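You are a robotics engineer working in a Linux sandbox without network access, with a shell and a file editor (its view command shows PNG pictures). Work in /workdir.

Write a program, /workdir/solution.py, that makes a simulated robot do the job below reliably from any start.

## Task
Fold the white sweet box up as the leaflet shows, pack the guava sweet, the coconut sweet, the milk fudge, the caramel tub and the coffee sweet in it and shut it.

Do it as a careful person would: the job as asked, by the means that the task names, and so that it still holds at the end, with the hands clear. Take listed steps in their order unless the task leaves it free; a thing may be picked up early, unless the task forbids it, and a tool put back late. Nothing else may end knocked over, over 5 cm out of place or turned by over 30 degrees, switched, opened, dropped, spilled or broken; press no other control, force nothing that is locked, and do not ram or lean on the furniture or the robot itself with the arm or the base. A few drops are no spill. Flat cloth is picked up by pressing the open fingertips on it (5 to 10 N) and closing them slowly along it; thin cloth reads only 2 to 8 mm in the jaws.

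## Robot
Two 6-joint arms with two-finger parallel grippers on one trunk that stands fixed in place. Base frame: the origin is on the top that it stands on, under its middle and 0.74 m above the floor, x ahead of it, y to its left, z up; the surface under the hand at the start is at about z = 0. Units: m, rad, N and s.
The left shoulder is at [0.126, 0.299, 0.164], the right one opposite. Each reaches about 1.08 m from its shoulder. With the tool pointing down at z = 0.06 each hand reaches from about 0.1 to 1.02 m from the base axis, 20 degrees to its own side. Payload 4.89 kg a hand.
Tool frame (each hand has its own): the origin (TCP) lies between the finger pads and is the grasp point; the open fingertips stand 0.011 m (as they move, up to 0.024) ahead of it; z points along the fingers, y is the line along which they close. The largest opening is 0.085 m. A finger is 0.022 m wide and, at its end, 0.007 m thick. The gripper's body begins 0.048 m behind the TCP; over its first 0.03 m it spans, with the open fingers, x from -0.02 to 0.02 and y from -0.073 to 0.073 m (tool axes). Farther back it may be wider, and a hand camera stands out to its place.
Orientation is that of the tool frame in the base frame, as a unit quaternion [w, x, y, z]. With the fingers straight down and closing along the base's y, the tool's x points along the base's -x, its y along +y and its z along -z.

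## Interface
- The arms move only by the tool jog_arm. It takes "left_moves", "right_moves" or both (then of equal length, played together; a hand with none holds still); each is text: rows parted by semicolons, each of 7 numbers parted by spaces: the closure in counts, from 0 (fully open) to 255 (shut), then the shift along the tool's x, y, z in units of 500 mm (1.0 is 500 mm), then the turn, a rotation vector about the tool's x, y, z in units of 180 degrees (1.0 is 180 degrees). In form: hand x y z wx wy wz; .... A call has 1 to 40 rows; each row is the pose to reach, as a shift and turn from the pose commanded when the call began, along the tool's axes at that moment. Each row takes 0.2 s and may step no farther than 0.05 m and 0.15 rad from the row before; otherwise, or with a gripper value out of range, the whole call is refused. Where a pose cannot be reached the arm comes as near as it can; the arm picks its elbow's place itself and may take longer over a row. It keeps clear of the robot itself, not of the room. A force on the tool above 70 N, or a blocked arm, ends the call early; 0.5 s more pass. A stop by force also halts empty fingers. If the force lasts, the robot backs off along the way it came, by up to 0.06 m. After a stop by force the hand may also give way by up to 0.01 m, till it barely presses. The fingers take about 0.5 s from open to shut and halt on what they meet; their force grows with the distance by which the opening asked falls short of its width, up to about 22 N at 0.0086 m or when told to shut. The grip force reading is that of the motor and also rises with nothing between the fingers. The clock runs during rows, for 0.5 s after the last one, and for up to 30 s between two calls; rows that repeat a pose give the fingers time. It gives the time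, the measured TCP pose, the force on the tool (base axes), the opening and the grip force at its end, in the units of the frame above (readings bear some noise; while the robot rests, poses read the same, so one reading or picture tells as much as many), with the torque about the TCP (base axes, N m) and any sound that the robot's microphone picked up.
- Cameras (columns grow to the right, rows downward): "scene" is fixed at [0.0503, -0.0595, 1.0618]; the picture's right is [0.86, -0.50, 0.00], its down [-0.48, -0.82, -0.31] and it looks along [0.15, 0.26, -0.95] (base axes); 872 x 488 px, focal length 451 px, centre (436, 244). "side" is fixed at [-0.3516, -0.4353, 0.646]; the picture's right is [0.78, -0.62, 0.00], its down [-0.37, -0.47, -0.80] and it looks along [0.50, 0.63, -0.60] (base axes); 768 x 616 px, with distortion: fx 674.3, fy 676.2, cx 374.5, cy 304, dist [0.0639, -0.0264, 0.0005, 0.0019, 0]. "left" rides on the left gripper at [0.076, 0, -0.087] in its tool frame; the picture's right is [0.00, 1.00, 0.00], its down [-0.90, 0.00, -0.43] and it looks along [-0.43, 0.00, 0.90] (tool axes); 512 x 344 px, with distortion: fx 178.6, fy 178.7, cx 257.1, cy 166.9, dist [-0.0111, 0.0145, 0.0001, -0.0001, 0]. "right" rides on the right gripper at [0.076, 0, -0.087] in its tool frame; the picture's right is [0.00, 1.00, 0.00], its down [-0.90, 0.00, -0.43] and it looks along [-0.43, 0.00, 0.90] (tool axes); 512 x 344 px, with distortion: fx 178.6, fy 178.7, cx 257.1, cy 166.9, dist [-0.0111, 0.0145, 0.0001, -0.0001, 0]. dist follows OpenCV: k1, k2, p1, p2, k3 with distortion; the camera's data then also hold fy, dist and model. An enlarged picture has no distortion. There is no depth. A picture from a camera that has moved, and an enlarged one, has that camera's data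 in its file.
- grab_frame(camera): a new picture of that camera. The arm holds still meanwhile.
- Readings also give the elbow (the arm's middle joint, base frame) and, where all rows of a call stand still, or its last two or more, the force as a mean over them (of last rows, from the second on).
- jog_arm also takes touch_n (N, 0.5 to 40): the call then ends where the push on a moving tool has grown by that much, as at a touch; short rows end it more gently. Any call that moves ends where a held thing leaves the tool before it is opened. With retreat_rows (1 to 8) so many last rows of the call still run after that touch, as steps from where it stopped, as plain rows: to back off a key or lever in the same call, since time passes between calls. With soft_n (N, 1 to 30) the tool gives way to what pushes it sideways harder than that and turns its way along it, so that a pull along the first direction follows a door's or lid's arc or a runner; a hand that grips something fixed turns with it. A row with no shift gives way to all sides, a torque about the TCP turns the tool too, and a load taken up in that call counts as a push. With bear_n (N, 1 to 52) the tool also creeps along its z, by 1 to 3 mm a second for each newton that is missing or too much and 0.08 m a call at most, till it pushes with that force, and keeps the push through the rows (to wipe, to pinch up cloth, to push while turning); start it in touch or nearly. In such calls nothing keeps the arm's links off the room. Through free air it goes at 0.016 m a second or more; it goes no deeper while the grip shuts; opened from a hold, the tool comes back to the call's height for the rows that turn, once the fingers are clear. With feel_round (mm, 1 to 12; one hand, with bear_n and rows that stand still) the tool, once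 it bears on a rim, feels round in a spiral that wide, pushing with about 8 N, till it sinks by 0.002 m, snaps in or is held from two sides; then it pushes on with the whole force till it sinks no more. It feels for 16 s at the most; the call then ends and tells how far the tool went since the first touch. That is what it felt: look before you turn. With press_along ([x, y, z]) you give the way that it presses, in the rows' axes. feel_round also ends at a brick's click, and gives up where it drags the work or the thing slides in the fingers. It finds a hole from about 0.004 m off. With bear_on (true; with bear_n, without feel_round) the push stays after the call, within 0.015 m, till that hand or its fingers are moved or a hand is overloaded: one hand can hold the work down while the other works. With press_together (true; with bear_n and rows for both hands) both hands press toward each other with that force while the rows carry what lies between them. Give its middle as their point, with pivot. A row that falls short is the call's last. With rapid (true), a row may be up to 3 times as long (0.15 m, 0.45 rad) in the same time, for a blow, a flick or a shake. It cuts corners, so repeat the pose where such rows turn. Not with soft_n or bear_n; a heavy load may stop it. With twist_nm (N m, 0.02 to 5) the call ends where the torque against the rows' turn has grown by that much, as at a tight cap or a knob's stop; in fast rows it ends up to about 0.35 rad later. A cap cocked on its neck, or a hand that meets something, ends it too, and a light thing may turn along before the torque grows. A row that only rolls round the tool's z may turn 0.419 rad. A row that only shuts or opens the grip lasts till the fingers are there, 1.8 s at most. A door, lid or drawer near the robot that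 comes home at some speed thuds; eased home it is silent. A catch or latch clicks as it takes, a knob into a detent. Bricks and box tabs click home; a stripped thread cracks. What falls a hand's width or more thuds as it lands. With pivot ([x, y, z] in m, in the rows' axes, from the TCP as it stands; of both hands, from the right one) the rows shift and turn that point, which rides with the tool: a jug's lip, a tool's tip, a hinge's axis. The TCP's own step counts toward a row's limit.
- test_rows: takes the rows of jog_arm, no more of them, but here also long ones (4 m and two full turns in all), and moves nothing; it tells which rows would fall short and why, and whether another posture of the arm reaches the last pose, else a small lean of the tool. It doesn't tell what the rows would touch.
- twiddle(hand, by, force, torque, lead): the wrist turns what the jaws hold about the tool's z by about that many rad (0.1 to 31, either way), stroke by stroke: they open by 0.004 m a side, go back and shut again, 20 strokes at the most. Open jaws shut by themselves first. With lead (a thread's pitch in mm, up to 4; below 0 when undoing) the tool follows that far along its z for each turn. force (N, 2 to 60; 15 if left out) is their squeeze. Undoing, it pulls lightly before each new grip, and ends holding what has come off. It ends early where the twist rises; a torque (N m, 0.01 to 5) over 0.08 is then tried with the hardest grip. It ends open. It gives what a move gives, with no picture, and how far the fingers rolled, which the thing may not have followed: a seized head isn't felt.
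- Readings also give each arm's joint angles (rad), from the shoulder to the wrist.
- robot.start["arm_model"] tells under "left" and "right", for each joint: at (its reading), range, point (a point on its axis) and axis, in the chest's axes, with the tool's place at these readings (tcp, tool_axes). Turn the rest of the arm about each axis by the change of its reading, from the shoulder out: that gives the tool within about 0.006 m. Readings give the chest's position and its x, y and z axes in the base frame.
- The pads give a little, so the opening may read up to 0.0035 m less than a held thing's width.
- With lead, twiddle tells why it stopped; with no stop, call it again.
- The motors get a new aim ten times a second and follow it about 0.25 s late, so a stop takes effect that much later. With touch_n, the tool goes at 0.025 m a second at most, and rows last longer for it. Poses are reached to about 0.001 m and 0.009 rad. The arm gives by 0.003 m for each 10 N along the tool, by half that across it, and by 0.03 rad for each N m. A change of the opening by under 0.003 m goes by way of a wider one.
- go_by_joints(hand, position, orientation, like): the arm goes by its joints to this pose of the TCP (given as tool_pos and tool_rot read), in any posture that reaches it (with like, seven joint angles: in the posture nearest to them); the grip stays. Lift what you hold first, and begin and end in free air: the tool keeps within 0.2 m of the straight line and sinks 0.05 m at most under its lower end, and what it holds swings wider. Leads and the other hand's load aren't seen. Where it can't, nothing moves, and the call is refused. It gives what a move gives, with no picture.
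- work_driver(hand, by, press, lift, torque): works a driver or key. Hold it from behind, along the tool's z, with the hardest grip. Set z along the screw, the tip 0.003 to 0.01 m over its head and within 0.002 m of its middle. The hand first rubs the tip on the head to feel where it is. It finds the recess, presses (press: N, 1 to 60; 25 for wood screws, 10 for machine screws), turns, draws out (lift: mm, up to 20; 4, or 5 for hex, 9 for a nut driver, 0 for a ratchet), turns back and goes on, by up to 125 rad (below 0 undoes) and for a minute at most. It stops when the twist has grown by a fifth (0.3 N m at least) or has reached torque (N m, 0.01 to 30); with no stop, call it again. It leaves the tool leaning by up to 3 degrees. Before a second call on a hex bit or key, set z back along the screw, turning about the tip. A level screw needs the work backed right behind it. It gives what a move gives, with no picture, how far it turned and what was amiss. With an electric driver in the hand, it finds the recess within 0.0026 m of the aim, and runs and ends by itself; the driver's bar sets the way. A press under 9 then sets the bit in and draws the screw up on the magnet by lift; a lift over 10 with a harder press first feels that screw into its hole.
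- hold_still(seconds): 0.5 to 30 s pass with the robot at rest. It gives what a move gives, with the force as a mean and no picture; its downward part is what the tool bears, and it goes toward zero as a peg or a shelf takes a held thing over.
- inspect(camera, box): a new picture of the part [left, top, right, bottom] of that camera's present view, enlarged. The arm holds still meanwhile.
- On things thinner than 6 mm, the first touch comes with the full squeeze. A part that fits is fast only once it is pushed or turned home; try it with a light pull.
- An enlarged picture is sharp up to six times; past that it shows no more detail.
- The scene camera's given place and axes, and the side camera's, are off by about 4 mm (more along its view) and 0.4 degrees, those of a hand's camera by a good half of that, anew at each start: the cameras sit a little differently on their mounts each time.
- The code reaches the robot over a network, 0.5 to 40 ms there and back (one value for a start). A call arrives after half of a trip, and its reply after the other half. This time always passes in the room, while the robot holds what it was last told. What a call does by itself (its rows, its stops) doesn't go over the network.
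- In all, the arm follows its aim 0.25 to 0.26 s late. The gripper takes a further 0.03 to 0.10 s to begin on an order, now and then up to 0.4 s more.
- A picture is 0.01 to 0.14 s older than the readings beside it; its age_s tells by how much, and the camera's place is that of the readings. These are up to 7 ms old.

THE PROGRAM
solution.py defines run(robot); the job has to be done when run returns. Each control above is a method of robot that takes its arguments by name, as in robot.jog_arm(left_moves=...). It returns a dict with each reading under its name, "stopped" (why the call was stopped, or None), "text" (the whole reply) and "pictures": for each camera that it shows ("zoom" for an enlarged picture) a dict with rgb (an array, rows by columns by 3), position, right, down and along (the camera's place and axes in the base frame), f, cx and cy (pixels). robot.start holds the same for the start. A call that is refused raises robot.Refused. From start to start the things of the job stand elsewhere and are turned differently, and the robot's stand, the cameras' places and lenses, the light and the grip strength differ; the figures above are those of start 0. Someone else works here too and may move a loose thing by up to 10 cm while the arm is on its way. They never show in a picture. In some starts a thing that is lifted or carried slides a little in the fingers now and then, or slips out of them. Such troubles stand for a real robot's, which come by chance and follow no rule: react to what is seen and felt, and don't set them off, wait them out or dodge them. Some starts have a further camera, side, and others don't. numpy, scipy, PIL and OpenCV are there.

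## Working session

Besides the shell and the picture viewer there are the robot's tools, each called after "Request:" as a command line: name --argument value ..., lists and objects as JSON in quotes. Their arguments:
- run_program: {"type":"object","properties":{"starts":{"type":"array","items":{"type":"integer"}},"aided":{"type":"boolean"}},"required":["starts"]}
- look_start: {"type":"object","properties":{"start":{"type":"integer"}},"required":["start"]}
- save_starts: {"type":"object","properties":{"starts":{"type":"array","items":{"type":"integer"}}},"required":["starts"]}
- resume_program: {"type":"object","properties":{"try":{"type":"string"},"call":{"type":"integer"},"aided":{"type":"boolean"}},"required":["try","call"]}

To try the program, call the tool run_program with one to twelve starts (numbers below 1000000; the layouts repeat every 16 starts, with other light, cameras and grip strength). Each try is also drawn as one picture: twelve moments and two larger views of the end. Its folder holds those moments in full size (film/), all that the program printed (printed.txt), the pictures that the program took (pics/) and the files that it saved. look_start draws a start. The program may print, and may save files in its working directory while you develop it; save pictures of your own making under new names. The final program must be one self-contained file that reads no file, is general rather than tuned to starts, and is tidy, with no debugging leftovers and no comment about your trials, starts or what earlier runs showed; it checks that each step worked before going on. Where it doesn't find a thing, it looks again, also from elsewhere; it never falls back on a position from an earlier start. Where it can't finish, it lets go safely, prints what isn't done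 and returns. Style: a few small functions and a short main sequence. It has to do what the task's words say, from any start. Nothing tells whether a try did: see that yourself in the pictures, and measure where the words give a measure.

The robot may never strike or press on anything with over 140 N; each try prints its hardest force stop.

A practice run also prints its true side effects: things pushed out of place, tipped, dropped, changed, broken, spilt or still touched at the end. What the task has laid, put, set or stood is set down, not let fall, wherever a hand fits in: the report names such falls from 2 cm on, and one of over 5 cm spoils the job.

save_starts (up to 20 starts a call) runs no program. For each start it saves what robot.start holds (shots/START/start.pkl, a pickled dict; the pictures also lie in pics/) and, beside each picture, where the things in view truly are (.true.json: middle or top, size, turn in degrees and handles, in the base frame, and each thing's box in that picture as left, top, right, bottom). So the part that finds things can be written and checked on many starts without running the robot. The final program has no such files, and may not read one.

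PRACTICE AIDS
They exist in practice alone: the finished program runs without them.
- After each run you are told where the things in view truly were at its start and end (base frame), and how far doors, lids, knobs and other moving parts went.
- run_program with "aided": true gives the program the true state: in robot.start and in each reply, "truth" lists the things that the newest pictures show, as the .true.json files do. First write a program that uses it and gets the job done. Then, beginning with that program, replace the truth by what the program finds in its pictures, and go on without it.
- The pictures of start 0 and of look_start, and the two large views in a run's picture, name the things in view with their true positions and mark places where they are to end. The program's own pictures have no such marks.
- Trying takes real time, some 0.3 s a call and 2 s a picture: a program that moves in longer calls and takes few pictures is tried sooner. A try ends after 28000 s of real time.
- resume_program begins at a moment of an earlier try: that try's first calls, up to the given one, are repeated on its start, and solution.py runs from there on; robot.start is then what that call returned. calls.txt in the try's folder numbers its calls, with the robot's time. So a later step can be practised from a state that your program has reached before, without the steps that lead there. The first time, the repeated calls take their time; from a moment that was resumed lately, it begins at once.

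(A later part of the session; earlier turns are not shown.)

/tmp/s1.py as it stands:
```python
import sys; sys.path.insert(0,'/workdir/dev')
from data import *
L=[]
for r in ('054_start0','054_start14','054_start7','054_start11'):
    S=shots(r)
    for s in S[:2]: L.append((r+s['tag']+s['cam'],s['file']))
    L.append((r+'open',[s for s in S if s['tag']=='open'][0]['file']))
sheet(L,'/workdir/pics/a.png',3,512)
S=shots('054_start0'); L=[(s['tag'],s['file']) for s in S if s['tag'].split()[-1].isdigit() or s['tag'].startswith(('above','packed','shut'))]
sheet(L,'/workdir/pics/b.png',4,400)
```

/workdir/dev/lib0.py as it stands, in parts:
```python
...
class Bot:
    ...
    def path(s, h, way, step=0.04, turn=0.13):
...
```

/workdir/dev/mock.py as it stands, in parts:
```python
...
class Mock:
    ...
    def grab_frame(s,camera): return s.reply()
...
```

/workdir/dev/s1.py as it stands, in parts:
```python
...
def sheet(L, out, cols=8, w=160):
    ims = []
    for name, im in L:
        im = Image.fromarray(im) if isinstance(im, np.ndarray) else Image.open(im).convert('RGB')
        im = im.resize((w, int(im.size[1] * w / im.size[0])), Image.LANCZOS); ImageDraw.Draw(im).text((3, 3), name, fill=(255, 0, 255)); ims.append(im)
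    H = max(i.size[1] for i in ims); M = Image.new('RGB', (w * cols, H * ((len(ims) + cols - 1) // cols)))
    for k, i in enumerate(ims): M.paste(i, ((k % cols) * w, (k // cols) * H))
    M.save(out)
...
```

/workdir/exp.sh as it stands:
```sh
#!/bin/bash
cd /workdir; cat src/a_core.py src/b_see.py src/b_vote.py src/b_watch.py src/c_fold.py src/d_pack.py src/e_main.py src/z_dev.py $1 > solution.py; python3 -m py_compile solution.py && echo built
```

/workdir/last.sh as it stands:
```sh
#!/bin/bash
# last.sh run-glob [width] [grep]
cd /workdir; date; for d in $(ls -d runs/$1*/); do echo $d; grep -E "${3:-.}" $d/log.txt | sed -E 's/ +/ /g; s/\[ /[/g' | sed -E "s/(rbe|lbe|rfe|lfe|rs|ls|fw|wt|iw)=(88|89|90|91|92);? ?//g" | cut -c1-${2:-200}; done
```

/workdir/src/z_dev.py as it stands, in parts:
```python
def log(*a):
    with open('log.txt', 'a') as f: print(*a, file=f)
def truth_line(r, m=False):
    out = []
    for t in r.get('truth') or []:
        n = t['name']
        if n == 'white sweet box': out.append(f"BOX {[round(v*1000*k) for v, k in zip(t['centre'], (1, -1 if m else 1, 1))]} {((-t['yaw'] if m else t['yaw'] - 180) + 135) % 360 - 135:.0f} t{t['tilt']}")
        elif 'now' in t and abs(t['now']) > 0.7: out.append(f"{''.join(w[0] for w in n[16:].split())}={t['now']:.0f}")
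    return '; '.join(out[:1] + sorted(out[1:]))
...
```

View /workdir/runs/075_start322/film.png

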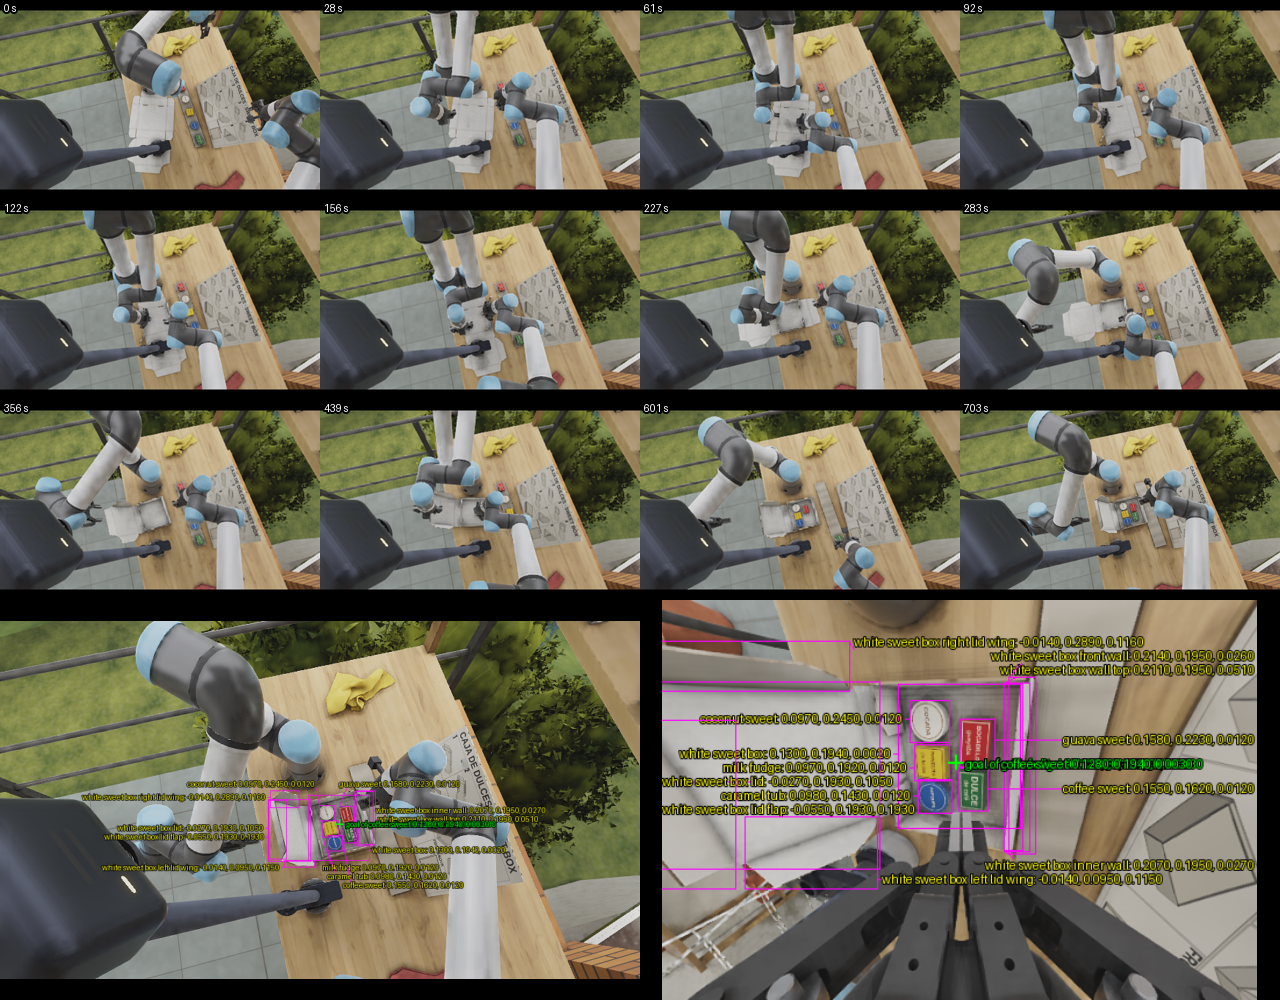

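```bash
cd /workdir && tail -52 runs/075_start322/calls.txt | tr '\n' ';'; ls runs/075_start322/pics | grep png | tail -12 | tr '\n' ' '; cat dev/s1.py | head -60
```

```text
363 614.9 s jog_arm;364 616.9 s jog_arm;365 616.9 s grab_frame;366 617.9 s jog_arm;367 619.1 s jog_arm;368 620.0 s jog_arm;369 621.0 s jog_arm;370 621.9 s jog_arm;371 622.9 s jog_arm;372 623.8 s jog_arm;373 624.8 s jog_arm;374 626.9 s jog_arm;375 627.9 s jog_arm;376 627.9 s grab_frame;377 629.8 s jog_arm;378 629.8 s grab_frame;379 634.5 s jog_arm;380 638.3 s jog_arm;381 642.0 s jog_arm;382 643.2 s jog_arm;383 645.4 s jog_arm;384 647.5 s jog_arm;385 651.0 s hold_still;386 654.4 s jog_arm;387 654.4 s grab_frame;388 655.8 s jog_arm;389 655.8 s grab_frame;390 660.5 s jog_arm;391 663.9 s jog_arm;392 665.4 s jog_arm;393 666.6 s jog_arm;394 670.3 s jog_arm;395 672.1 s jog_arm;396 674.0 s jog_arm;397 675.2 s jog_arm;398 676.5 s jog_arm;399 677.9 s jog_arm;400 679.2 s jog_arm;401 680.6 s jog_arm;402 681.7 s jog_arm;403 682.9 s jog_arm;404 684.0 s jog_arm;405 686.6 s jog_arm;406 687.5 s jog_arm;407 688.5 s jog_arm;408 689.4 s jog_arm;409 695.0 s hold_still;410 696.3 s jog_arm;411 697.7 s jog_arm;412 701.2 s hold_still;413 702.6 s jog_arm;414 702.6 s grab_frame;377_right.png 388_right.png 390_right.png 392_right.png 394_right.png 397_right.png 411_right.png 422_right.png 424_right.png 434_right.png 436_right.png 462_right.png import sys, json, glob, re, importlib.util, collections, pickle, os
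import numpy as np, cv2
from PIL import Image, ImageDraw
sys.path.insert(0, '/workdir/dev')
src = ''.join(open(f'/workdir/src/{n}.py').read() for n in ('a_core', 'b_see', 'b_vote', 'b_watch', 'c_fold', 'd_pack', 'e_main'))
import types
m = types.ModuleType('m'); exec('\n'.join(l for l in src.split('\n') if not l.endswith('# dev')), m.__dict__)
def picture(f):
    p = json.load(open(f[:-4] + '.json')); p = {k: np.array(v) if isinstance(v, list) else v for k, v in p.items()}
    p['rgb'] = np.array(Image.open(f).convert('RGB')); return p
def shots(d):
    S = [json.loads(l) for l in open(d + '/states.txt')]
    F = [f for f in sorted(glob.glob(d + '/pics/*.png')) if not f.split('/')[-1].startswith('000_')]
    eyes = [s['eyes'] for s in S if 'eyes' in s][-1]
    out = []; known = {}; last = None
    for s in S:
        if 'left_tool_pos' in s: last = s
        for t in s.get('truth') or []: known[t['name']] = t
        if 'tag' in s: out.append(dict(tag=s['tag'], cam=s['cam'], flip=np.array(s['flip']), truth=dict(known), seen={t['name'] for t in s.get('truth') or []}, angles=s['angles'], state=last, run=d.split('/')[-1]))
    assert len(out) == len(F)
    for o, f in zip(out, F):
        o['file'] = f; o['hand'] = o['cam'] if o['flip'][1] > 0 else m.OTHER[o['cam']]; o['cast'] = np.array(eyes['casts'][o['cam']]); o['mount'] = np.array(eyes['mounts'][o['hand']])
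    spots = [re.search(r'spot (\S+) (\S+) (\[.*?\]) s(\S+)', l) for l in open(d + '/log.txt') if ' spot ' in l]
    P = [o for o in out if re.search('find_sweet|set_down|lies_in|close_in', o['tag'])]
    if len(P) == len(spots):
        for o, s in zip(P, spots): o.update(name=next(n for n in m.SWEETS if n.startswith(s[1])), how=s[2], place=eval(s[3]), score=float(s[4]))
    return out
def view(o): return m.View(picture(o['file']), o['flip'], o['cast'], o['hand'], o['mount'])
def runs(*pats): return sorted(sum([glob.glob(f'/workdir/runs/{p}*') for p in pats], []))
def true(o, name=None):
    t = o['truth'][name or o['name']]; return np.array(t['centre']) * o['flip'] * 1000, t['yaw'] * o['flip'][1]
def ortho(o, v, c, z, half=40, n=160):
    p = picture(o['file']); rgb = cv2.undistort(p['rgb'], v.lens, np.array(p.get('dist', np.zeros(5))))
    g = np.linspace(-half, half, n); X, Y = np.meshgrid(c[0] + g, c[1] - g)
    px = v.pixels(np.stack([X, Y, 0 * X + z], -1) / 1000).astype(np.float32)
    return cv2.remap(rgb, px, None, cv2.INTER_CUBIC)
def sheet(L, out, cols=8, w=160):
    ims = []
    for name, im in L:
        im = Image.fromarray(im) if isinstance(im, np.ndarray) else Image.open(im).convert('RGB')
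        im = im.resize((w, int(im.size[1] * w / im.size[0])), Image.LANCZOS); ImageDraw.Draw(im).text((3, 3), name, fill=(255, 0, 255)); ims.append(im)
    H = max(i.size[1] for i in ims); M = Image.new('RGB', (w * cols, H * ((len(ims) + cols - 1) // cols)))
    for k, i in enumerate(ims): M.paste(i, ((k % cols) * w, (k // cols) * H))
    M.save(out)
if __name__ == '__main__':
    O = [o for d in runs(*sys.argv[1:]) for o in shots(d) if 'name' in o]
    O = [o for o in O if np.hypot(*(true(o)[0][:2] - o['place'][:2])) < 20]
    W = sorted([o for o in O if o['how'] != 'far'], key=lambda o: o['score'])[:24] + sorted([o for o in O if o['how'] == 'far'], key=lambda o: o['score'])[:8]
    sheet([(f"{o['run'][9:]} {o['name'][:4]} {o['how']} {o['score']}", ortho(o, view(o), true(o)[0], true(o)[0][2] + 8.7)) for o in W], '/workdir/pics/a.png')
```

```bash
cd /workdir && ./exp.sh
```

```text
built
```

Request:
run_program --starts '[305,322]' --aided true

```text
start 305: the program ran to its end; ended at 643 s after 391 calls; force stops 0; side effects: none; picture: runs/076_start305/film.png
truly, at the start (base frame, m): white sweet box middle [0.097, 0.189, 0.002], turned 177.0 degrees; guava sweet middle [0.315, 0.298, 0.018], turned -89.0 degrees; white sweet box inside top [0.097, 0.188, 0.003], turned 177.0 degrees; coconut sweet middle [0.311, 0.208, 0.018], turned -93.0 degrees; milk fudge middle [0.307, 0.118, 0.018], turned -99.0 degrees; caramel tub middle [0.302, 0.028, 0.018], turned -93.0 degrees; coffee sweet middle [0.298, -0.062, 0.018], turned -90.0 degrees; sweet box leaflet middle [0.509, 0.083, 0.133], turned -88.0 degrees; yellow face cloth middle [0.356, 0.613, 0.02], its own corners [[0.258, 0.627, 0.003], [0.335, 0.556, 0.003], [0.529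, 0.632, 0.003], [0.325, 0.723, 0.005]], 34% lying open; sweets board middle [0.307, 0.118, 0.005], turned -93.0 degrees
truly, at the end (base frame, m): white sweet box middle [0.079, 0.194, 0.002], turned 90.0 degrees; guava sweet middle [0.108, 0.224, 0.012], turned -90.0 degrees; white sweet box inside top [0.078, 0.194, 0.003], turned 90.0 degrees; coconut sweet middle [0.047, 0.245, 0.012], turned -93.0 degrees; milk fudge middle [0.048, 0.194, 0.012], turned -90.0 degrees; caramel tub middle [0.047, 0.142, 0.012], turned -93.0 degrees; coffee sweet middle [0.105, 0.162, 0.012], turned -90.0 degrees; white sweet box wall top middle [0.16, 0.194, 0.051], turned to 87.3 degrees (shut 90.0, open 0.0); white sweet box lid flap middle [0.152, 0.194, 0.032], turned to 87.5 degrees (shut 90.0, open 0.0); white sweet box front wall middle [0.164, 0.194, 0.026], turned to 89.4 degrees (shut 90.0, open 0.0); white sweet box inner wall middle [0.157, 0.194, 0.027], turned to 91.9 degrees (shut 90.0, open 0.0); white sweet box back wall middle [-0.006, 0.194, 0.026], turned to 87.4 degrees (shut 90.0, open 0.0); white sweet box right front ear middle [0.16, 0.256, 0.025], turned to 89.6 degrees (shut 90.0, open 0.0); white sweet box left front ear middle [0.16, 0.132, 0.026], turned to 89.6 degrees (shut 90.0, open 0.0); white sweet box left back ear middle [-0.002, 0.13, 0.026], turned to 89.5 degrees (shut 90.0, open 0.0); white sweet box right back ear middle [-0.002, 0.257, 0.025], turned to 89.5 degrees (shut 90.0, open 0.0)
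truly, parts that move: white sweet box left lid wing turns from 90 (shut) to 0 (open) degrees: 0 at the start, 0 to 172 on the way, 101.6 at the end; white sweet box lid flap turns from 90 (shut) to 0 (open) degrees: 0 at the start, -38.6 to 102.1 on the way, 87.5 at the end; white sweet box lid turns from 90 (shut) to 0 (open) degrees: 0 at the start, -2 to 92 on the way, 92 at the end; white sweet box left back ear turns from 90 (shut) to 0 (open) degrees: 0 at the start, -78.9 to 172 on the way, 89.5 at the end; white sweet box left side turns from 90 (shut) to 0 (open) degrees: 0 at the start, 0 to 161.2 on the way, 90.4 at the end; white sweet box left front ear turns from 90 (shut) to 0 (open) degrees: -0 at the start, -78.8 to 172 on the way, 89.6 at the end; white sweet box front wall turns from 90 (shut) to 0 (open) degrees: -0 at the start, -0 to 90.6 on the way, 89.4 at the end; white sweet box back wall turns from 90 (shut) to 0 (open) degrees: -0 at the start, -0.6 to 90.5 on the way, 87.4 at the end
The box is folded, packed and shut.

start 322: the program ran to its end; ended at 660 s after 394 calls; force stops 0; side effects: none; picture: runs/076_start322/film.png
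truly, at the start (base frame, m): white sweet box middle [0.011, 0.196, 0.002], turned 162.0 degrees; guava sweet middle [0.248, 0.346, 0.018], turned -84.0 degrees; white sweet box inside top [0.011, 0.194, 0.003], turned 162.0 degrees; coconut sweet middle [0.251, 0.256, 0.018], turned -88.0 degrees; milk fudge middle [0.254, 0.166, 0.018], turned -94.0 degrees; caramel tub middle [0.257, 0.076, 0.018], turned -88.0 degrees; coffee sweet middle [0.259, -0.014, 0.018], turned -85.0 degrees; sweet box leaflet middle [0.437, 0.12, 0.133], turned -93.0 degrees; yellow face cloth middle [0.306, 0.663, 0.02], its own corners [[0.208, 0.677, 0.003], [0.285, 0.605, 0.003], [0.479, 0.682, 0.003], [0.275, 0.773, 0.005]], 34% lying open; sweets board middle [0.254, 0.166, 0.005], turned -88.0 degrees
truly, at the end (base frame, m): white sweet box middle [0.083, 0.194, 0.002], turned 90.0 degrees; guava sweet middle [0.11, 0.223, 0.012], turned -91.0 degrees; white sweet box inside top [0.082, 0.194, 0.003], turned 90.0 degrees; coconut sweet middle [0.051, 0.247, 0.012], turned -89.0 degrees; milk fudge middle [0.051, 0.191, 0.012], turned -90.0 degrees; caramel tub middle [0.05, 0.144, 0.012], turned -89.0 degrees; coffee sweet middle [0.109, 0.164, 0.012], turned -90.0 degrees; white sweet box wall top middle [0.164, 0.194, 0.051], turned to 89.5 degrees (shut 90.0, open 0.0); white sweet box lid flap middle [0.156, 0.194, 0.03], turned to 86.9 degrees (shut 90.0, open 0.0); white sweet box front wall middle [0.168, 0.194, 0.026], turned to 89.4 degrees (shut 90.0, open 0.0); white sweet box inner wall middle [0.161, 0.194, 0.026], turned to 89.7 degrees (shut 90.0, open 0.0); white sweet box right front ear middle [0.165, 0.256, 0.026], turned to 89.6 degrees (shut 90.0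, open 0.0); white sweet box back wall middle [-0.002, 0.195, 0.026], turned to 87.5 degrees (shut 90.0, open 0.0); white sweet box left front ear middle [0.164, 0.132, 0.026], turned to 89.6 degrees (shut 90.0, open 0.0); white sweet box lid middle [0.076, 0.195, 0.05], turned to 92.7 degrees (shut 90.0, open 0.0); white sweet box left back ear middle [0.002, 0.131, 0.026], turned to 89.5 degrees (shut 90.0, open 0.0)
truly, parts that move: white sweet box left lid wing turns from 90 (shut) to 0 (open) degrees: 0 at the start, 0 to 160.9 on the way, 94.8 at the end; white sweet box left back ear turns from 90 (shut) to 0 (open) degrees: 0 at the start, -78.8 to 172 on the way, 89.5 at the end; white sweet box left front ear turns from 90 (shut) to 0 (open) degrees: -0 at the start, -78.9 to 172 on the way, 89.6 at the end; white sweet box left side turns from 90 (shut) to 0 (open) degrees: 0 at the start, 0 to 161.2 on the way, 90.3 at the end; white sweet box front wall turns from 90 (shut) to 0 (open) degrees: -0 at the start, -0.1 to 90.6 on the way, 89.4 at the end; white sweet box wall top turns from 90 (shut) to 0 (open) degrees: -0 at the start, -0 to 98 on the way, 89.5 at the end; white sweet box inner wall turns from 90 (shut) to 0 (open) degrees: -0 at the start, -0 to 109.1 on the way, 89.7 at the end; white sweet box back wall turns from 90 (shut) to 0 (open) degrees: -0 at the start, -0.5 to 90.5 on the way, 87.5 at the end
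The box is folded, packed and shut.
```

```bash
cd /workdir; ./last.sh 076_start322 190 "wing|beside l|swept l|pinched l|creased|rolled l|free|STEP|see fold_lid|pin r|lid up|bent|RETRY|!" | sed -n '/STEP 5/,/STEP 6/p' | sed -E 's/ (fw|lbe|rbe|lfe|rfe|ls|rs|iw|wt)=[0-9]+;?//g'; ./last.sh 076_start305 190 | sed -n '/STEP 2/,/STEP 3/p' | head -24
```

```text
[288.6] STEP 5
[290.0] see fold_lid/hold_for_lid [-5,204,-90] d0.2 q1.00 n312 err [0.0,0.5,-0.0]
[298.0] see fold_lid/hold_for_lid/carry [29,210,-93] d0.2 q0.98 n300 err [-0.1,-0.2,0.1]
[303.3] pin r: p=[52,200,28] F=[6.4,-13.1,38.0] w=0.1 || BOX [29,210,1] -93 t0; 
[306.6] see fold_lid/hold_for_lid/hold [30,210,-93] d0.7 q0.99 n246 err [1.1,0.1,-0.0]
[316.3] lid up l: p=[-34,214,241] F=[-1.7,3.3,-1.9] w=3.4 || BOX [29,210,1] -93 t0; bw=90; lf=-37; 
[323.7] free l: p=[-243,225,218] F=[-0.4,0.0,-0.2] w=85.0 || BOX [29,211,1] -93 t0; lf=-10; 
[327.1] see fold_lid [28,211,-93] d0.9 q0.99 n260 err [-0.2,0.4,0.1]
[332.0] pinch lid wing l: p=[-173,349,143] F=[0.0,1.1,-0.5] w=2.8 || BOX [28,212,1] -93 t0; 
[336.2] rolled l: p=[-156,280,161] F=[-0.1,0.6,-0.3] w=3.1 || BOX [28,212,1] -93 t0; l=6; lf=-22; rlw=135; 
[340.1] free l: p=[-192,325,247] F=[0.5,0.1,0.1] w=29.9 || BOX [28,212,1] -93 t0; 
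[344.2] beside l: p=[-188,352,130] F=[0.6,-0.4,-0.2] w=32.6 || BOX [28,212,1] -93 t0; rlw=68; 
 [348.0] ! stopped in row 17 (left hand): the held thing left the tool; the commanded pose is now the measured one
[349.2] swept l: p=[-174,300,146] F=[0.5,2.3,-0.8] w=17.6 || BOX [28,210,1] -92 t0; l=6; lf=-14; rlw=150; 
[350.8] pinched l: p=[-181,299,139] F=[0.3,2.6,-0.5] w=6.8 || BOX [28,210,1] -92 t0; l=6; lf=-12; rlw=172; 
[363.0] creased l: p=[-255,236,229] F=[-0.3,-0.3,0.4] w=60.0 || BOX [28,210,1] -92 t0; lf=-12; 
[364.0] see fold_lid [27,212,-91] d0.9 q0.95 n195 err [-1.2,2.2,0.6]
[369.0] pinch lid wing l: p=[-185,88,142] F=[-0.5,0.9,0.3] w=2.7 || BOX [28,210,1] -92 t0; 
[373.1] rolled l: p=[-161,158,160] F=[0.9,2.2,-0.1] w=4.2 || BOX [28,210,1] -92 t0; l=6; lf=-15; llw=131; 
[377.0] free l: p=[-202,115,250] F=[-0.8,1.3,0.5] w=30.3 || BOX [28,210,1] -92 t0; 
[381.1] beside l: p=[-199,88,130] F=[-0.3,-0.3,-0.3] w=32.8 || BOX [28,210,1] -92 t0; llw=66; 
[385.1] swept l: p=[-181,139,147] F=[-0.8,-6.0,0.3] w=18.8 || BOX [27,214,1] -95 t0; lf=-15; llw=131; 
[386.6] pinched l: p=[-189,140,139] F=[-1.7,-4.5,0.2] w=8.1 || BOX [27,214,1] -95 t0; lf=-14; llw=160; 
[398.9] creased l: p=[-257,229,230] F=[0.4,-0.4,-0.2] w=60.5 || BOX [28,214,1] -95 t0; lf=-14; 
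[399.8] see fold_lid [27,215,-95] d0.9 q0.97 n222 err [-0.8,0.8,0.2]
[409.8] bent l: p=[-208,194,141] F=[-2.1,-2.4,1.6] w=3.3 || BOX [28,213,1] -95 t0; l=6; lf=98; llw=95; 
[415.8] free l: p=[-199,195,229] F=[0.1,0.0,-0.1] w=40.1 || BOX [28,213,1] -96 t0; lf=55; 
[419.8] STEP 6
[34.9] STEP 2
[39.2] pin r: p=[134,159,29] F=[1.7,-1.7,7.2] w=0.0 || BOX [97,189,2] -3 t0
[45.1] see fold_side_walls/bring_blank [29,189,0] d0.3 q1.00 n205 err [-1.1,-1.1,-0.3]
[49.9] pin r: p=[67,160,29] F=[4.5,-6.6,20.9] w=0.0 || BOX [29,192,2] 0 t0
[51.2] see fold_side_walls/bring_blank/hold [28,191,-1] d0.3 q0.99 n122 err [-1.0,-1.2,-0.6]
 edge -0.8 r -3.6 f 11.5 z -2.7
[64.9] first l: p=[-107,216,49] F=[-10.0,3.8,1.4] w=0.0 || BOX [30,193,2] -1 t0; rs=31
[68.5] second l: p=[-91,214,63] F=[-11.9,6.0,14.3] w=0.0 || BOX [34,193,1] -1 t0; rs=58
[70.9] over l: p=[-31,212,38] F=[-13.7,4.7,23.8] w=0.0 || BOX [34,193,1] -1 t0; rbe=-76; rfe=-76; rs=161
[79.3] set l: p=[-82,214,100] F=[0.0,-0.3,-0.3] w=0.0 || BOX [33,194,2] -1 t0; rbe=-44; rfe=-44; rs=95
[84.0] see fold_side_walls [32,192,-2] d0.4 q0.99 n228 err [-1.3,-0.9,-0.6]
[87.5] pinch side wall l: p=[-65,173,48] F=[0.2,-0.2,-0.2] w=2.7 || BOX [32,193,2] -2 t0; rbe=-44; rfe=-44; rs=84
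[88.7] carried l: p=[-62,152,48] F=[0.7,-0.6,-0.2] w=2.7 || BOX [31,175,2] 0 t0; rbe=-44; rfe=-44; 
[91.7] see fold_side_walls/carry [30,174,0] d0.3 q0.97 n246 err [-1.4,-1.1,0.0]
[96.2] pin l: p=[-14,185,28] F=[-7.8,8.6,30.6] w=0.0 || BOX [31,175,2] 0 t0; rbe=-44; rfe=-44; 
[97.3] see fold_side_walls/hold [29,173,0] d0.3 q1.00 n228 err [-1.5,-1.7,0.2]
 edge 2.0 r -1.5 f 9.5 z -0.9
[106.0] first r: p=[168,128,50] F=[8.8,-1.3,0.7] w=0.0 || BOX [31,174,2] 0 t0; ls=31; rbe=-44; rfe=-44; 
[109.6] second r: p=[152,128,62] F=[10.6,-4.2,8.0] w=0.0 || BOX [31,174,1] 0 t0; ls=57; rbe=-44; rfe=-44; 
[111.9] over r: p=[90,129,38] F=[10.8,-4.7,21.4] w=0.0 || BOX [31,174,1] 0 t0; lbe=-76; lfe=-76; ls=161; rbe=-44; rfe=-44; 
[120.4] set r: p=[142,129,98] F=[-0.8,-0.4,-0.3] w=0.0 || BOX [31,174,2] 0 t0; lbe=-44; ls=95; rbe=-44; rfe=-44; 
[121.7] see fold_side_walls [29,174,0] d0.4 q0.96 n187 err [-1.6,-0.3,-0.0]
[121.7] STEP 3
```

```bash
cd /workdir && cat > /tmp/snap.py <<'E'

def run(robot):
    L = robot.start
    log(L['text'][:900].replace('\n', ' | '))
    for cam in ('scene', 'left', 'right'):
        r = robot.grab_frame(camera=cam)
        log(cam, truth_line(r))
E
./exp.sh /tmp/snap.py; grep -h "   edge" runs/06[1-9]*/log.txt runs/070*/log.txt | awk '{print $NF}' | sort | uniq -c; for d in runs/06[1-9]*/ runs/070*/; do echo -n "$d "; grep -E "   edge|pin r|first l|second l|over l" $d/log.txt | sed -E 's/ \|\| BOX/ /; s/ t0.*//; s/\[[0-9.]+\] //; s/w=[0-9.]+//' | grep -B1 -A3 -m1 "edge" | tr '\n' ' ' | sed -E 's/p=\[[-0-9,]+\]//g; s/ +/ /g'; echo; done | grep edge
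```

```text
built
     14 -0.3
     23 -0.9
      1 -1.5
      1 -2.1
      7 -2.7
runs/061_start1/ pin r: F=[2.2,-7.9,24.5] [36,192,2] -1 edge 0.3 r -2.8 f 9.3 z -2.7 first l: F=[-8.6,1.2,-0.4] [38,194,2] -1 second l: F=[-13.5,6.3,10.7] [39,194,1] -2 over l: F=[-16.1,6.4,23.1] [39,194,1] -2 
runs/061_start10/ pin r: F=[5.9,-8.2,26.2] [33,194,2] 2 edge 1.2 r -1.5 f 9.8 z -2.7 first l: F=[-10.5,3.4,0.9] [33,195,2] 1 second l: F=[-12.9,6.6,13.0] [33,195,1] 1 over l: F=[-14.6,4.3,22.5] [33,195,1] 1 
runs/061_start12/ pin r: F=[2.6,-5.0,21.6] [31,196,2] 3 edge 1.2 r -1.5 f 10.3 z -2.7 first l: F=[-10.8,4.0,1.0] [32,197,2] 2 second l: F=[-12.4,7.2,13.0] [36,198,1] 1 over l: F=[-9.1,2.3,20.8] [36,198,1] 1 
runs/061_start15/ pin r: F=[5.1,-6.2,21.4] [36,217,2] 21 edge -0.6 r -3.0 f 11.1 z -2.7 first l: F=[-8.5,-2.3,0.1] [36,219,2] 21 second l: F=[-14.4,-0.8,12.9] [37,220,1] 20 over l: F=[-16.2,-0.4,22.4] [37,220,1] 20 
runs/061_start2/ pin r: F=[4.7,-9.0,23.6] [10,175,2] -19 edge -0.0 r -3.0 f 10.4 z -0.3 first l: F=[0.1,-0.7,-0.1] [10,176,2] -19 second l: F=[-11.0,9.7,13.6] [11,176,1] -19 over l: F=[-16.2,7.9,21.4] [11,176,1] -19 
runs/061_start7/ pin r: F=[4.5,-7.5,23.3] [13,188,2] 2 edge 2.5 r -1.5 f 15.1 z -2.7 first l: F=[-0.1,1.1,0.5] [13,189,2] 2 second l: F=[-13.6,6.4,11.3] [14,189,1] 2 over l: F=[-7.1,5.1,25.6] [14,189,1] 2 
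runs/064_start19/ pin r: F=[1.4,-6.9,23.2] [31,187,2] -6 edge -0.0 r -2.8 f 10.2 z -2.7 first l: F=[-9.8,3.9,0.9] [33,189,2] -6 second l: F=[-12.0,10.7,17.9] [36,189,1] -7 over l: F=[-5.4,2.7,18.7] [36,189,1] -7 
runs/064_start25/ pin r: F=[4.1,-9.7,23.2] [31,186,2] 180 edge 1.2 r -1.5 f 8.5 z -0.9 first l: F=[0.4,-0.5,-0.3] [32,187,2] 180 second l: F=[-13.8,7.5,12.5] [33,188,2] 179 over l: F=[-14.9,4.4,22.3] [33,188,1] 179 
runs/064_start27/ pin r: F=[4.5,-6.9,23.4] [30,174,2] -18 edge 0.4 r -2.8 f 9.8 z -0.3 first l: F=[0.8,-0.2,-0.9] [31,175,2] -19 second l: F=[-11.2,9.2,13.6] [32,175,1] -19 over l: F=[-17.1,11.8,29.0] [32,175,1] -19 
runs/064_start29/ pin r: F=[4.0,-8.4,24.0] [23,162,2] -26 edge 1.5 r -1.5 f 11.4 z -0.9 first l: F=[-7.7,6.0,-0.4] [23,163,2] -27 second l: F=[-9.3,11.5,14.2] [24,163,1] -27 over l: F=[-16.6,10.6,24.2] [24,163,1] -27 
runs/064_start30/ pin r: F=[4.6,-7.0,25.4] [22,186,2] 180 edge -0.5 r -3.0 f 10.7 z -0.3 first l: F=[-0.6,-0.7,0.4] [23,186,2] 179 second l: F=[-12.2,4.9,11.7] [24,187,2] 179 over l: F=[-12.6,4.0,26.2] [24,187,1] 179 
runs/069_start24/ pin r: F=[5.4,-6.3,23.3] [29,188,2] -3 edge -0.6 r -3.0 f 10.7 z -0.3 first l: F=[-10.9,2.2,1.0] [29,189,2] -3 second l: F=[-14.1,8.0,14.9] [30,190,1] -3 over l: F=[-20.1,5.3,26.0] [31,190,1] -3 
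runs/069_start32/ pin r: F=[2.6,-8.3,26.2] [35,182,2] -8 edge 0.9 r -1.5 f 9.1 z -2.7 first l: F=[-9.2,5.0,0.3] [35,184,2] -9 second l: F=[-12.3,9.6,13.9] [39,183,1] -9 over l: F=[-11.4,9.0,28.1] [39,183,1] -9 
runs/069_start41/ pin r: F=[4.4,-6.7,23.5] [32,186,2] 180 edge -0.2 r -3.1 f 10.5 z -0.9 first l: F=[-1.0,-0.1,-0.6] [33,188,2] 179 second l: F=[-12.0,3.0,11.7] [34,188,2] 179 over l: F=[-18.5,7.1,27.5] [34,188,1] 179 
runs/069_start45/ pin r: F=[5.0,-7.0,23.1] [28,167,2] -26 edge 1.2 r -1.5 f 10.6 z -0.9 first l: F=[0.7,0.6,0.0] [28,168,2] -26 second l: F=[-11.6,10.0,15.2] [29,168,1] -27 over l: F=[-14.8,9.1,23.3] [29,168,1] -27 
```

Request:
resume_program --try "075_start305" --call 38 --aided true

```text
start 305: the program ran to its end; ended at 68 s after 3 calls; force stops 0; side effects: sweet box is still touched; sweet box right side is still touched; picture: runs/077_start305/film.png
truly, at the start (base frame, m): white sweet box middle [0.097, 0.189, 0.002], turned 177.0 degrees; guava sweet middle [0.315, 0.298, 0.018], turned -89.0 degrees; white sweet box inside top [0.097, 0.188, 0.003], turned 177.0 degrees; coconut sweet middle [0.311, 0.208, 0.018], turned -93.0 degrees; milk fudge middle [0.307, 0.118, 0.018], turned -99.0 degrees; caramel tub middle [0.302, 0.028, 0.018], turned -93.0 degrees; coffee sweet middle [0.298, -0.062, 0.018], turned -90.0 degrees; sweet box leaflet middle [0.509, 0.083, 0.133], turned -88.0 degrees; yellow face cloth middle [0.356, 0.613, 0.02], its own corners [[0.258, 0.627, 0.003], [0.335, 0.556, 0.003], [0.529, 0.632, 0.003], [0.325, 0.723, 0.005]], 34% lying open; sweets board middle [0.307, 0.118, 0.005], turned -93.0 degrees
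truly, at the end (base frame, m): white sweet box middle [0.038, 0.193, 0.001], turned 178.0 degrees; guava sweet middle [0.315, 0.298, 0.018], turned -89.0 degrees; white sweet box inside top [0.038, 0.191, 0.003], turned 178.0 degrees; coconut sweet middle [0.311, 0.208, 0.018], turned -93.0 degrees; milk fudge middle [0.307, 0.118, 0.018], turned -99.0 degrees; caramel tub middle [0.302, 0.028, 0.018], turned -93.0 degrees; white sweet box right side middle [-0.071, 0.196, 0.019], turned to 46.5 degrees (shut 90.0, open 0.0); white sweet box back wall middle [0.035, 0.084, 0.002], turned to 0.1 degrees (shut 90.0, open 0.0); white sweet box left side middle [0.154, 0.19, 0.002], turned to 0.2 degrees (shut 90.0, open 0.0); white sweet box right front ear middle [-0.068, 0.305, 0.019], turned to 0.0 degrees (shut 90.0, open 0.0); white sweet box left back ear middle [0.151, 0.081, 0.002], turned to 0.2 degrees (shut 90.0, open 0.0); white sweet box right back ear middle [-0.074, 0.087, 0.019], turned to 0.3 degrees (shut 90.0, open 0.0); white sweet box front wall middle [0.04, 0.301, 0.002], turned to 0.3 degrees (shut 90.0, open 0.0); white sweet box left front ear middle [0.156, 0.299, 0.002], turned to 0.0 degrees (shut 90.0, open 0.0); white sweet box wall top middle [0.041, 0.329, 0.002], turned to 0.0 degrees (shut 90.0, open 0.0); white sweet box lid middle [0.032, -0.02, 0.002], turned to -0.1 degrees (shut 90.0, open 0.0)
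truly, parts that move: white sweet box left lid wing turns from 90 (shut) to 0 (open) degrees: 0 at the start, 0 to 0 on the way, 0 at the end; white sweet box lid flap turns from 90 (shut) to 0 (open) degrees: 0 at the start, 0 to 0 on the way, 0 at the end; white sweet box lid turns from 90 (shut) to 0 (open) degrees: 0 at the start, -0.1 to 0 on the way, -0.1 at the end; white sweet box left back ear turns from 90 (shut) to 0 (open) degrees: 0 at the start, 0 to 0.2 on the way, 0.2 at the end; white sweet box left side turns from 90 (shut) to 0 (open) degrees: 0 at the start, 0 to 0.2 on the way, 0.2 at the end; white sweet box left front ear turns from 90 (shut) to 0 (open) degrees: -0 at the start, -0 to -0 on the way, 0 at the end; white sweet box front wall turns from 90 (shut) to 0 (open) degrees: -0 at the start, -0 to 0.3 on the way, 0.3 at the end; white sweet box back wall turns from 90 (shut) to 0 (open) degrees: -0 at the start, -0 to 0.1 on the way, 0.1 at the end
```

```bash
cd /workdir; cat runs/077_start305/log.txt | cut -c1-700; ls runs/077_start305/pics; python3 - <<'E'
from PIL import Image
import glob
F=sorted(glob.glob('/workdir/runs/077_start305/pics/*.png'))[-3:]
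ims=[Image.open(f).convert('RGB') for f in F]
print(F)
S=Image.new('RGB',(1024,344+488))
for im in ims:
    if im.size[0]>600: S.paste(im,(0,344))
k=0
for im in ims:
    if im.size[0]<600: S.paste(im,(k*512,0)); k+=1
S.save('/tmp/a.png')
E
```

```text
time: 67.7 | left_tool_pos: [-0.0883, 0.2142, 0.0614] | left_tool_rot: [-0.105, 0.709, 0.695, 0.057] | left_contact_force: [-15.0, 3.8, 10.1] | left_torque: [0.09, 0.35, -0.03] | left_grip_width: 0.0001 | left_gripper_force: 32.4 | left_joint angles: [1.566, -0.344, 0.0, 2.59, 2.014, 1.508, -0.033] | left_elbow: [0.054, 0.5635, 0.5633] | right_tool_pos: [0.0719, 0.1614, 0.0287] | right_tool_rot: [-0.053, 0.96, -0.17, -0.214] | right_contact_force: [8.5, -4.8, 19.5] | right_torque: [-0.09, -0.21, 0.0] | right_grip_width: 0.0 | right_gripper_force: 29.9 | right_joint angles: [1.127, 0.44, 0.0, 2.004, 2.429, 1.126, -1.665] | right_elbow: [0.1308, -0.2521, 0.5483] | left joints allow a turn abou
scene BOX [38, 193, 1] -2 t0; rs=46
left BOX [38, 193, 1] -2 t0; rs=46
right BOX [38, 193, 1] -2 t0; rs=46
050_scene.json
050_scene.png
051_left.json
051_left.png
052_right.json
052_right.png
['/workdir/runs/077_start305/pics/050_scene.png', '/workdir/runs/077_start305/pics/051_left.png', '/workdir/runs/077_start305/pics/052_right.png']
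```

View /tmp/a.png

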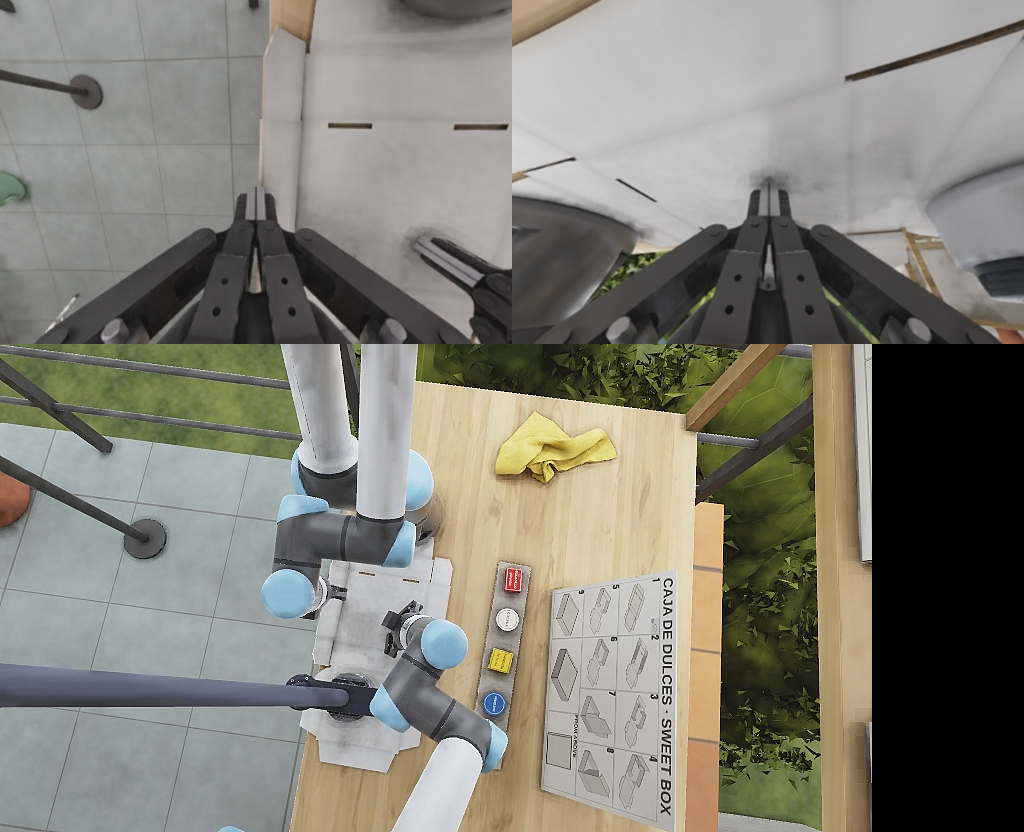

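```bash
cd /workdir && awk '$2>318 && $2<470' runs/075_start322/calls.txt | sed 's/ s jog_arm//; s/ s grab_frame/G/; s/ s hold_still/H/' | tr '\n' ';'; echo; ls runs/075_start322/pics | grep png | tr '\n' ' '; echo; for d in runs/06[1-9]*/ runs/070*/ runs/076*/; do echo -n "${d:5:12} "; grep -E "swept l|pinched l" $d/log.txt | grep -E "lf=" | sed -E 's/\[[0-9.]+\] //; s/ l: p=\[[-0-9,]+\]//; s/\|\| BOX \[[-0-9,]+\]//; s/ t[01];//; s/ (fw|lbe|rbe|lfe|rfe|ls|rs|iw|wt|l|lf|bw)=-?[0-9]+;?//g; s/swept/S/; s/pinched F=\[[-0-9.,]+\]/P/' | tr '\n' '|'; echo; done | grep "S F"
```

```text
154 318.9;155 323.0;156 325.1;157 327.0;158 329.8;159 331.1;160 335.6;161 337.1;162 343.6H;163 345.6;164 349.4;165 350.3;166 350.3G;167 352.2;168 355.6;169 355.6G;170 359.2;171 360.1;172 361.5;173 363.0;174 363.1G;175 368.4;176 369.3;177 369.4G;178 374.3;179 378.4;180 380.4;181 382.3;182 385.1;183 386.4;184 390.4;185 391.9;186 393.9;187 395.0;188 399.2;189 400.7;190 402.7;191 403.8;192 408.1;193 409.6;194 416.2H;195 418.1;196 421.9;197 422.8;198 422.9G;199 428.4;200 432.8;201 436.3H;202 438.9;203 441.6;204 442.8;205 446.1;206 446.1G;207 449.8;208 452.3;209 453.6;210 457.0;211 457.0G;212 460.7;213 460.8G;214 462.7;215 462.8G;216 465.5;217 465.5G;218 467.6;219 467.6G;220 469.9;
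000_left.png 000_right.png 000_scene.png 000_side.png 005_left.png 007_right.png 010_left.png 012_left.png 014_left.png 017_right.png 020_right.png 022_right.png 032_right.png 036_left.png 053_left.png 059_left.png 063_right.png 077_right.png 090_right.png 094_left.png 103_left.png 115_right.png 121_right.png 125_right.png 135_right.png 169_right.png 175_right.png 178_left.png 186_left.png 201_left.png 205_right.png 210_right.png 213_left.png 237_left.png 246_right.png 251_right.png 253_right.png 256_right.png 258_right.png 260_right.png 274_right.png 286_right.png 288_right.png 290_right.png 292_right.png 294_right.png 309_right.png 320_right.png 322_right.png 324_right.png 326_right.png 328_right.png 343_right.png 354_right.png 356_right.png 358_right.png 360_right.png 362_right.png 377_right.png 388_right.png 390_right.png 392_right.png 394_right.png 397_right.png 411_right.png 422_right.png 424_right.png 434_right.png 436_right.png 462_right.png 
061_start1/ S F=[-0.1,4.3,1.6] w=18.1  -92 rlw=151;|P w=6.8  -92 rlw=172;|S F=[1.6,-3.1,-3.5] w=18.8  -92 llw=146;|P w=6.2  -92 llw=172;|
061_start10/ S F=[0.6,4.8,-0.1] w=16.3  -92 rlw=155;|P w=6.9  -92 rlw=172;|S F=[0.8,-3.0,0.8] w=16.7  -92 llw=152;|P w=6.8  -92 llw=172;|
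061_start12/ S F=[1.5,3.3,-2.7] w=16.0  -91 rlw=154;|P w=7.1  -91 rlw=172;|S F=[-0.5,-5.4,1.1] w=18.6  -93 llw=138;|P w=5.3  -93 llw=172;|
061_start15/ S F=[-0.1,2.8,0.9] w=18.5  -92 rlw=152;|P w=7.0  -92 rlw=172;|S F=[0.0,-3.6,-0.4] w=17.7  -93 llw=149;|P w=6.3  -93 llw=172;|
061_start2/ S F=[0.5,4.5,-0.2] w=15.9  -91 rlw=154;|P w=6.6  -91 rlw=172;|S F=[0.0,-4.3,-0.7] w=16.4  -91 llw=153;|P w=6.3  -91 llw=172;|
061_start7/ S F=[1.5,2.5,-1.2] w=18.7  -92 rlw=151;|P w=7.0  -92 rlw=172;|S F=[-0.9,-4.1,-0.2] w=19.0  -92 llw=143;|P w=6.5  -92 llw=171;|
064_start19/ S F=[-1.0,1.3,2.3] w=18.9  -92 rlw=150;|S F=[-0.4,0.8,-0.3] w=16.4  -92 rlw=151;|S F=[-0.1,2.3,-0.8] w=15.5  -91 rlw=151;|P w=5.8  -91 rlw=172;|S F=[0.5,-4.7,0.7] w=16.8  -91 llw=152;|P w=7.0  -91 llw=172;|
064_start25/ S F=[-0.3,4.3,-0.7] w=19.1  -91 llw=151;|P w=7.4  -91 llw=172;|S F=[-0.6,-4.4,1.5] w=19.1  -92 rlw=148;|P w=6.7  -92 rlw=172;|
064_start27/ S F=[-1.3,3.4,1.0] w=18.0  -92 rlw=151;|P w=6.8  -92 rlw=172;|S F=[-0.5,-1.8,1.6] w=19.7  -94 llw=141;|S F=[-1.2,-4.8,0.2] w=18.1  -94 llw=142;|P w=7.5  -94 llw=168;|
064_start29/ S F=[1.3,6.2,0.1] w=19.2  -88 rlw=121;|P w=7.2  -88 rlw=154;|
064_start30/ S F=[-0.7,5.1,0.7] w=17.5  -91 llw=152;|P w=6.7  -91 llw=172;|S F=[-0.3,-3.5,0.8] w=16.0  -91 rlw=151;|P w=6.2  -91 rlw=172;|
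067_start29/ S F=[-0.3,5.1,1.1] w=17.9  -92 rlw=152;|P w=6.6  -92 rlw=172;|S F=[-1.3,-5.4,0.3] w=18.8  -92 llw=148;|P w=6.4  -92 llw=172;|
068_start19/ S F=[-1.2,3.2,0.2] w=17.3  -93 rlw=153;|P w=6.9  -93 rlw=172;|S F=[-1.7,-2.0,1.6] w=18.3  -94 llw=149;|P w=6.4  -94 llw=172;|
069_start24/ S F=[-0.8,3.2,-0.2] w=19.2  -92 rlw=145;|P w=6.5  -92 rlw=172;|S F=[-1.6,-5.5,1.4] w=19.0  -93 llw=141;|P w=6.0  -93 llw=172;|
069_start32/ S F=[-1.5,4.6,1.2] w=19.4  -92 rlw=145;|P w=6.3  -92 rlw=172;|S F=[-1.8,-4.7,1.3] w=16.5  -93 llw=151;|P w=6.3  -93 llw=172;|
069_start41/ S F=[-1.2,6.1,0.5] w=18.4  -89 llw=130;|P w=5.0  -89 llw=172;|S F=[-1.6,-5.1,1.0] w=18.6  -95 rlw=139;|P w=6.0  -95 rlw=172;|
069_start45/ S F=[-0.8,5.9,1.1] w=19.3  -91 rlw=144;|P w=6.4  -91 rlw=172;|S F=[0.2,-4.7,0.2] w=18.6  -93 llw=138;|P w=5.5  -93 llw=172;|
076_start305 S F=[-1.3,3.3,0.5] w=17.6  -92 rlw=149;|P w=6.3  -92 rlw=172;|S F=[-1.3,-5.8,0.3] w=18.4  -93 llw=148;|P w=6.4  -93 llw=172;|
076_start322 S F=[0.5,2.3,-0.8] w=17.6  -92 rlw=150;|P w=6.8  -92 rlw=172;|S F=[-0.8,-6.0,0.3] w=18.8  -95 llw=131;|P w=8.1  -95 llw=160;|
```

```bash
cd /workdir && python3 - <<'E'
import sys; sys.path.insert(0,'dev')
from s1 import *
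d='runs/075_start322/pics/'
sheet([(n,d+n+'_left.png') for n in ('186','201','213','237')]+[(n,d+n+'_right.png') for n in ('210','462')],'/tmp/a.png',cols=2,w=512)
E
```

```text
(no output)
```

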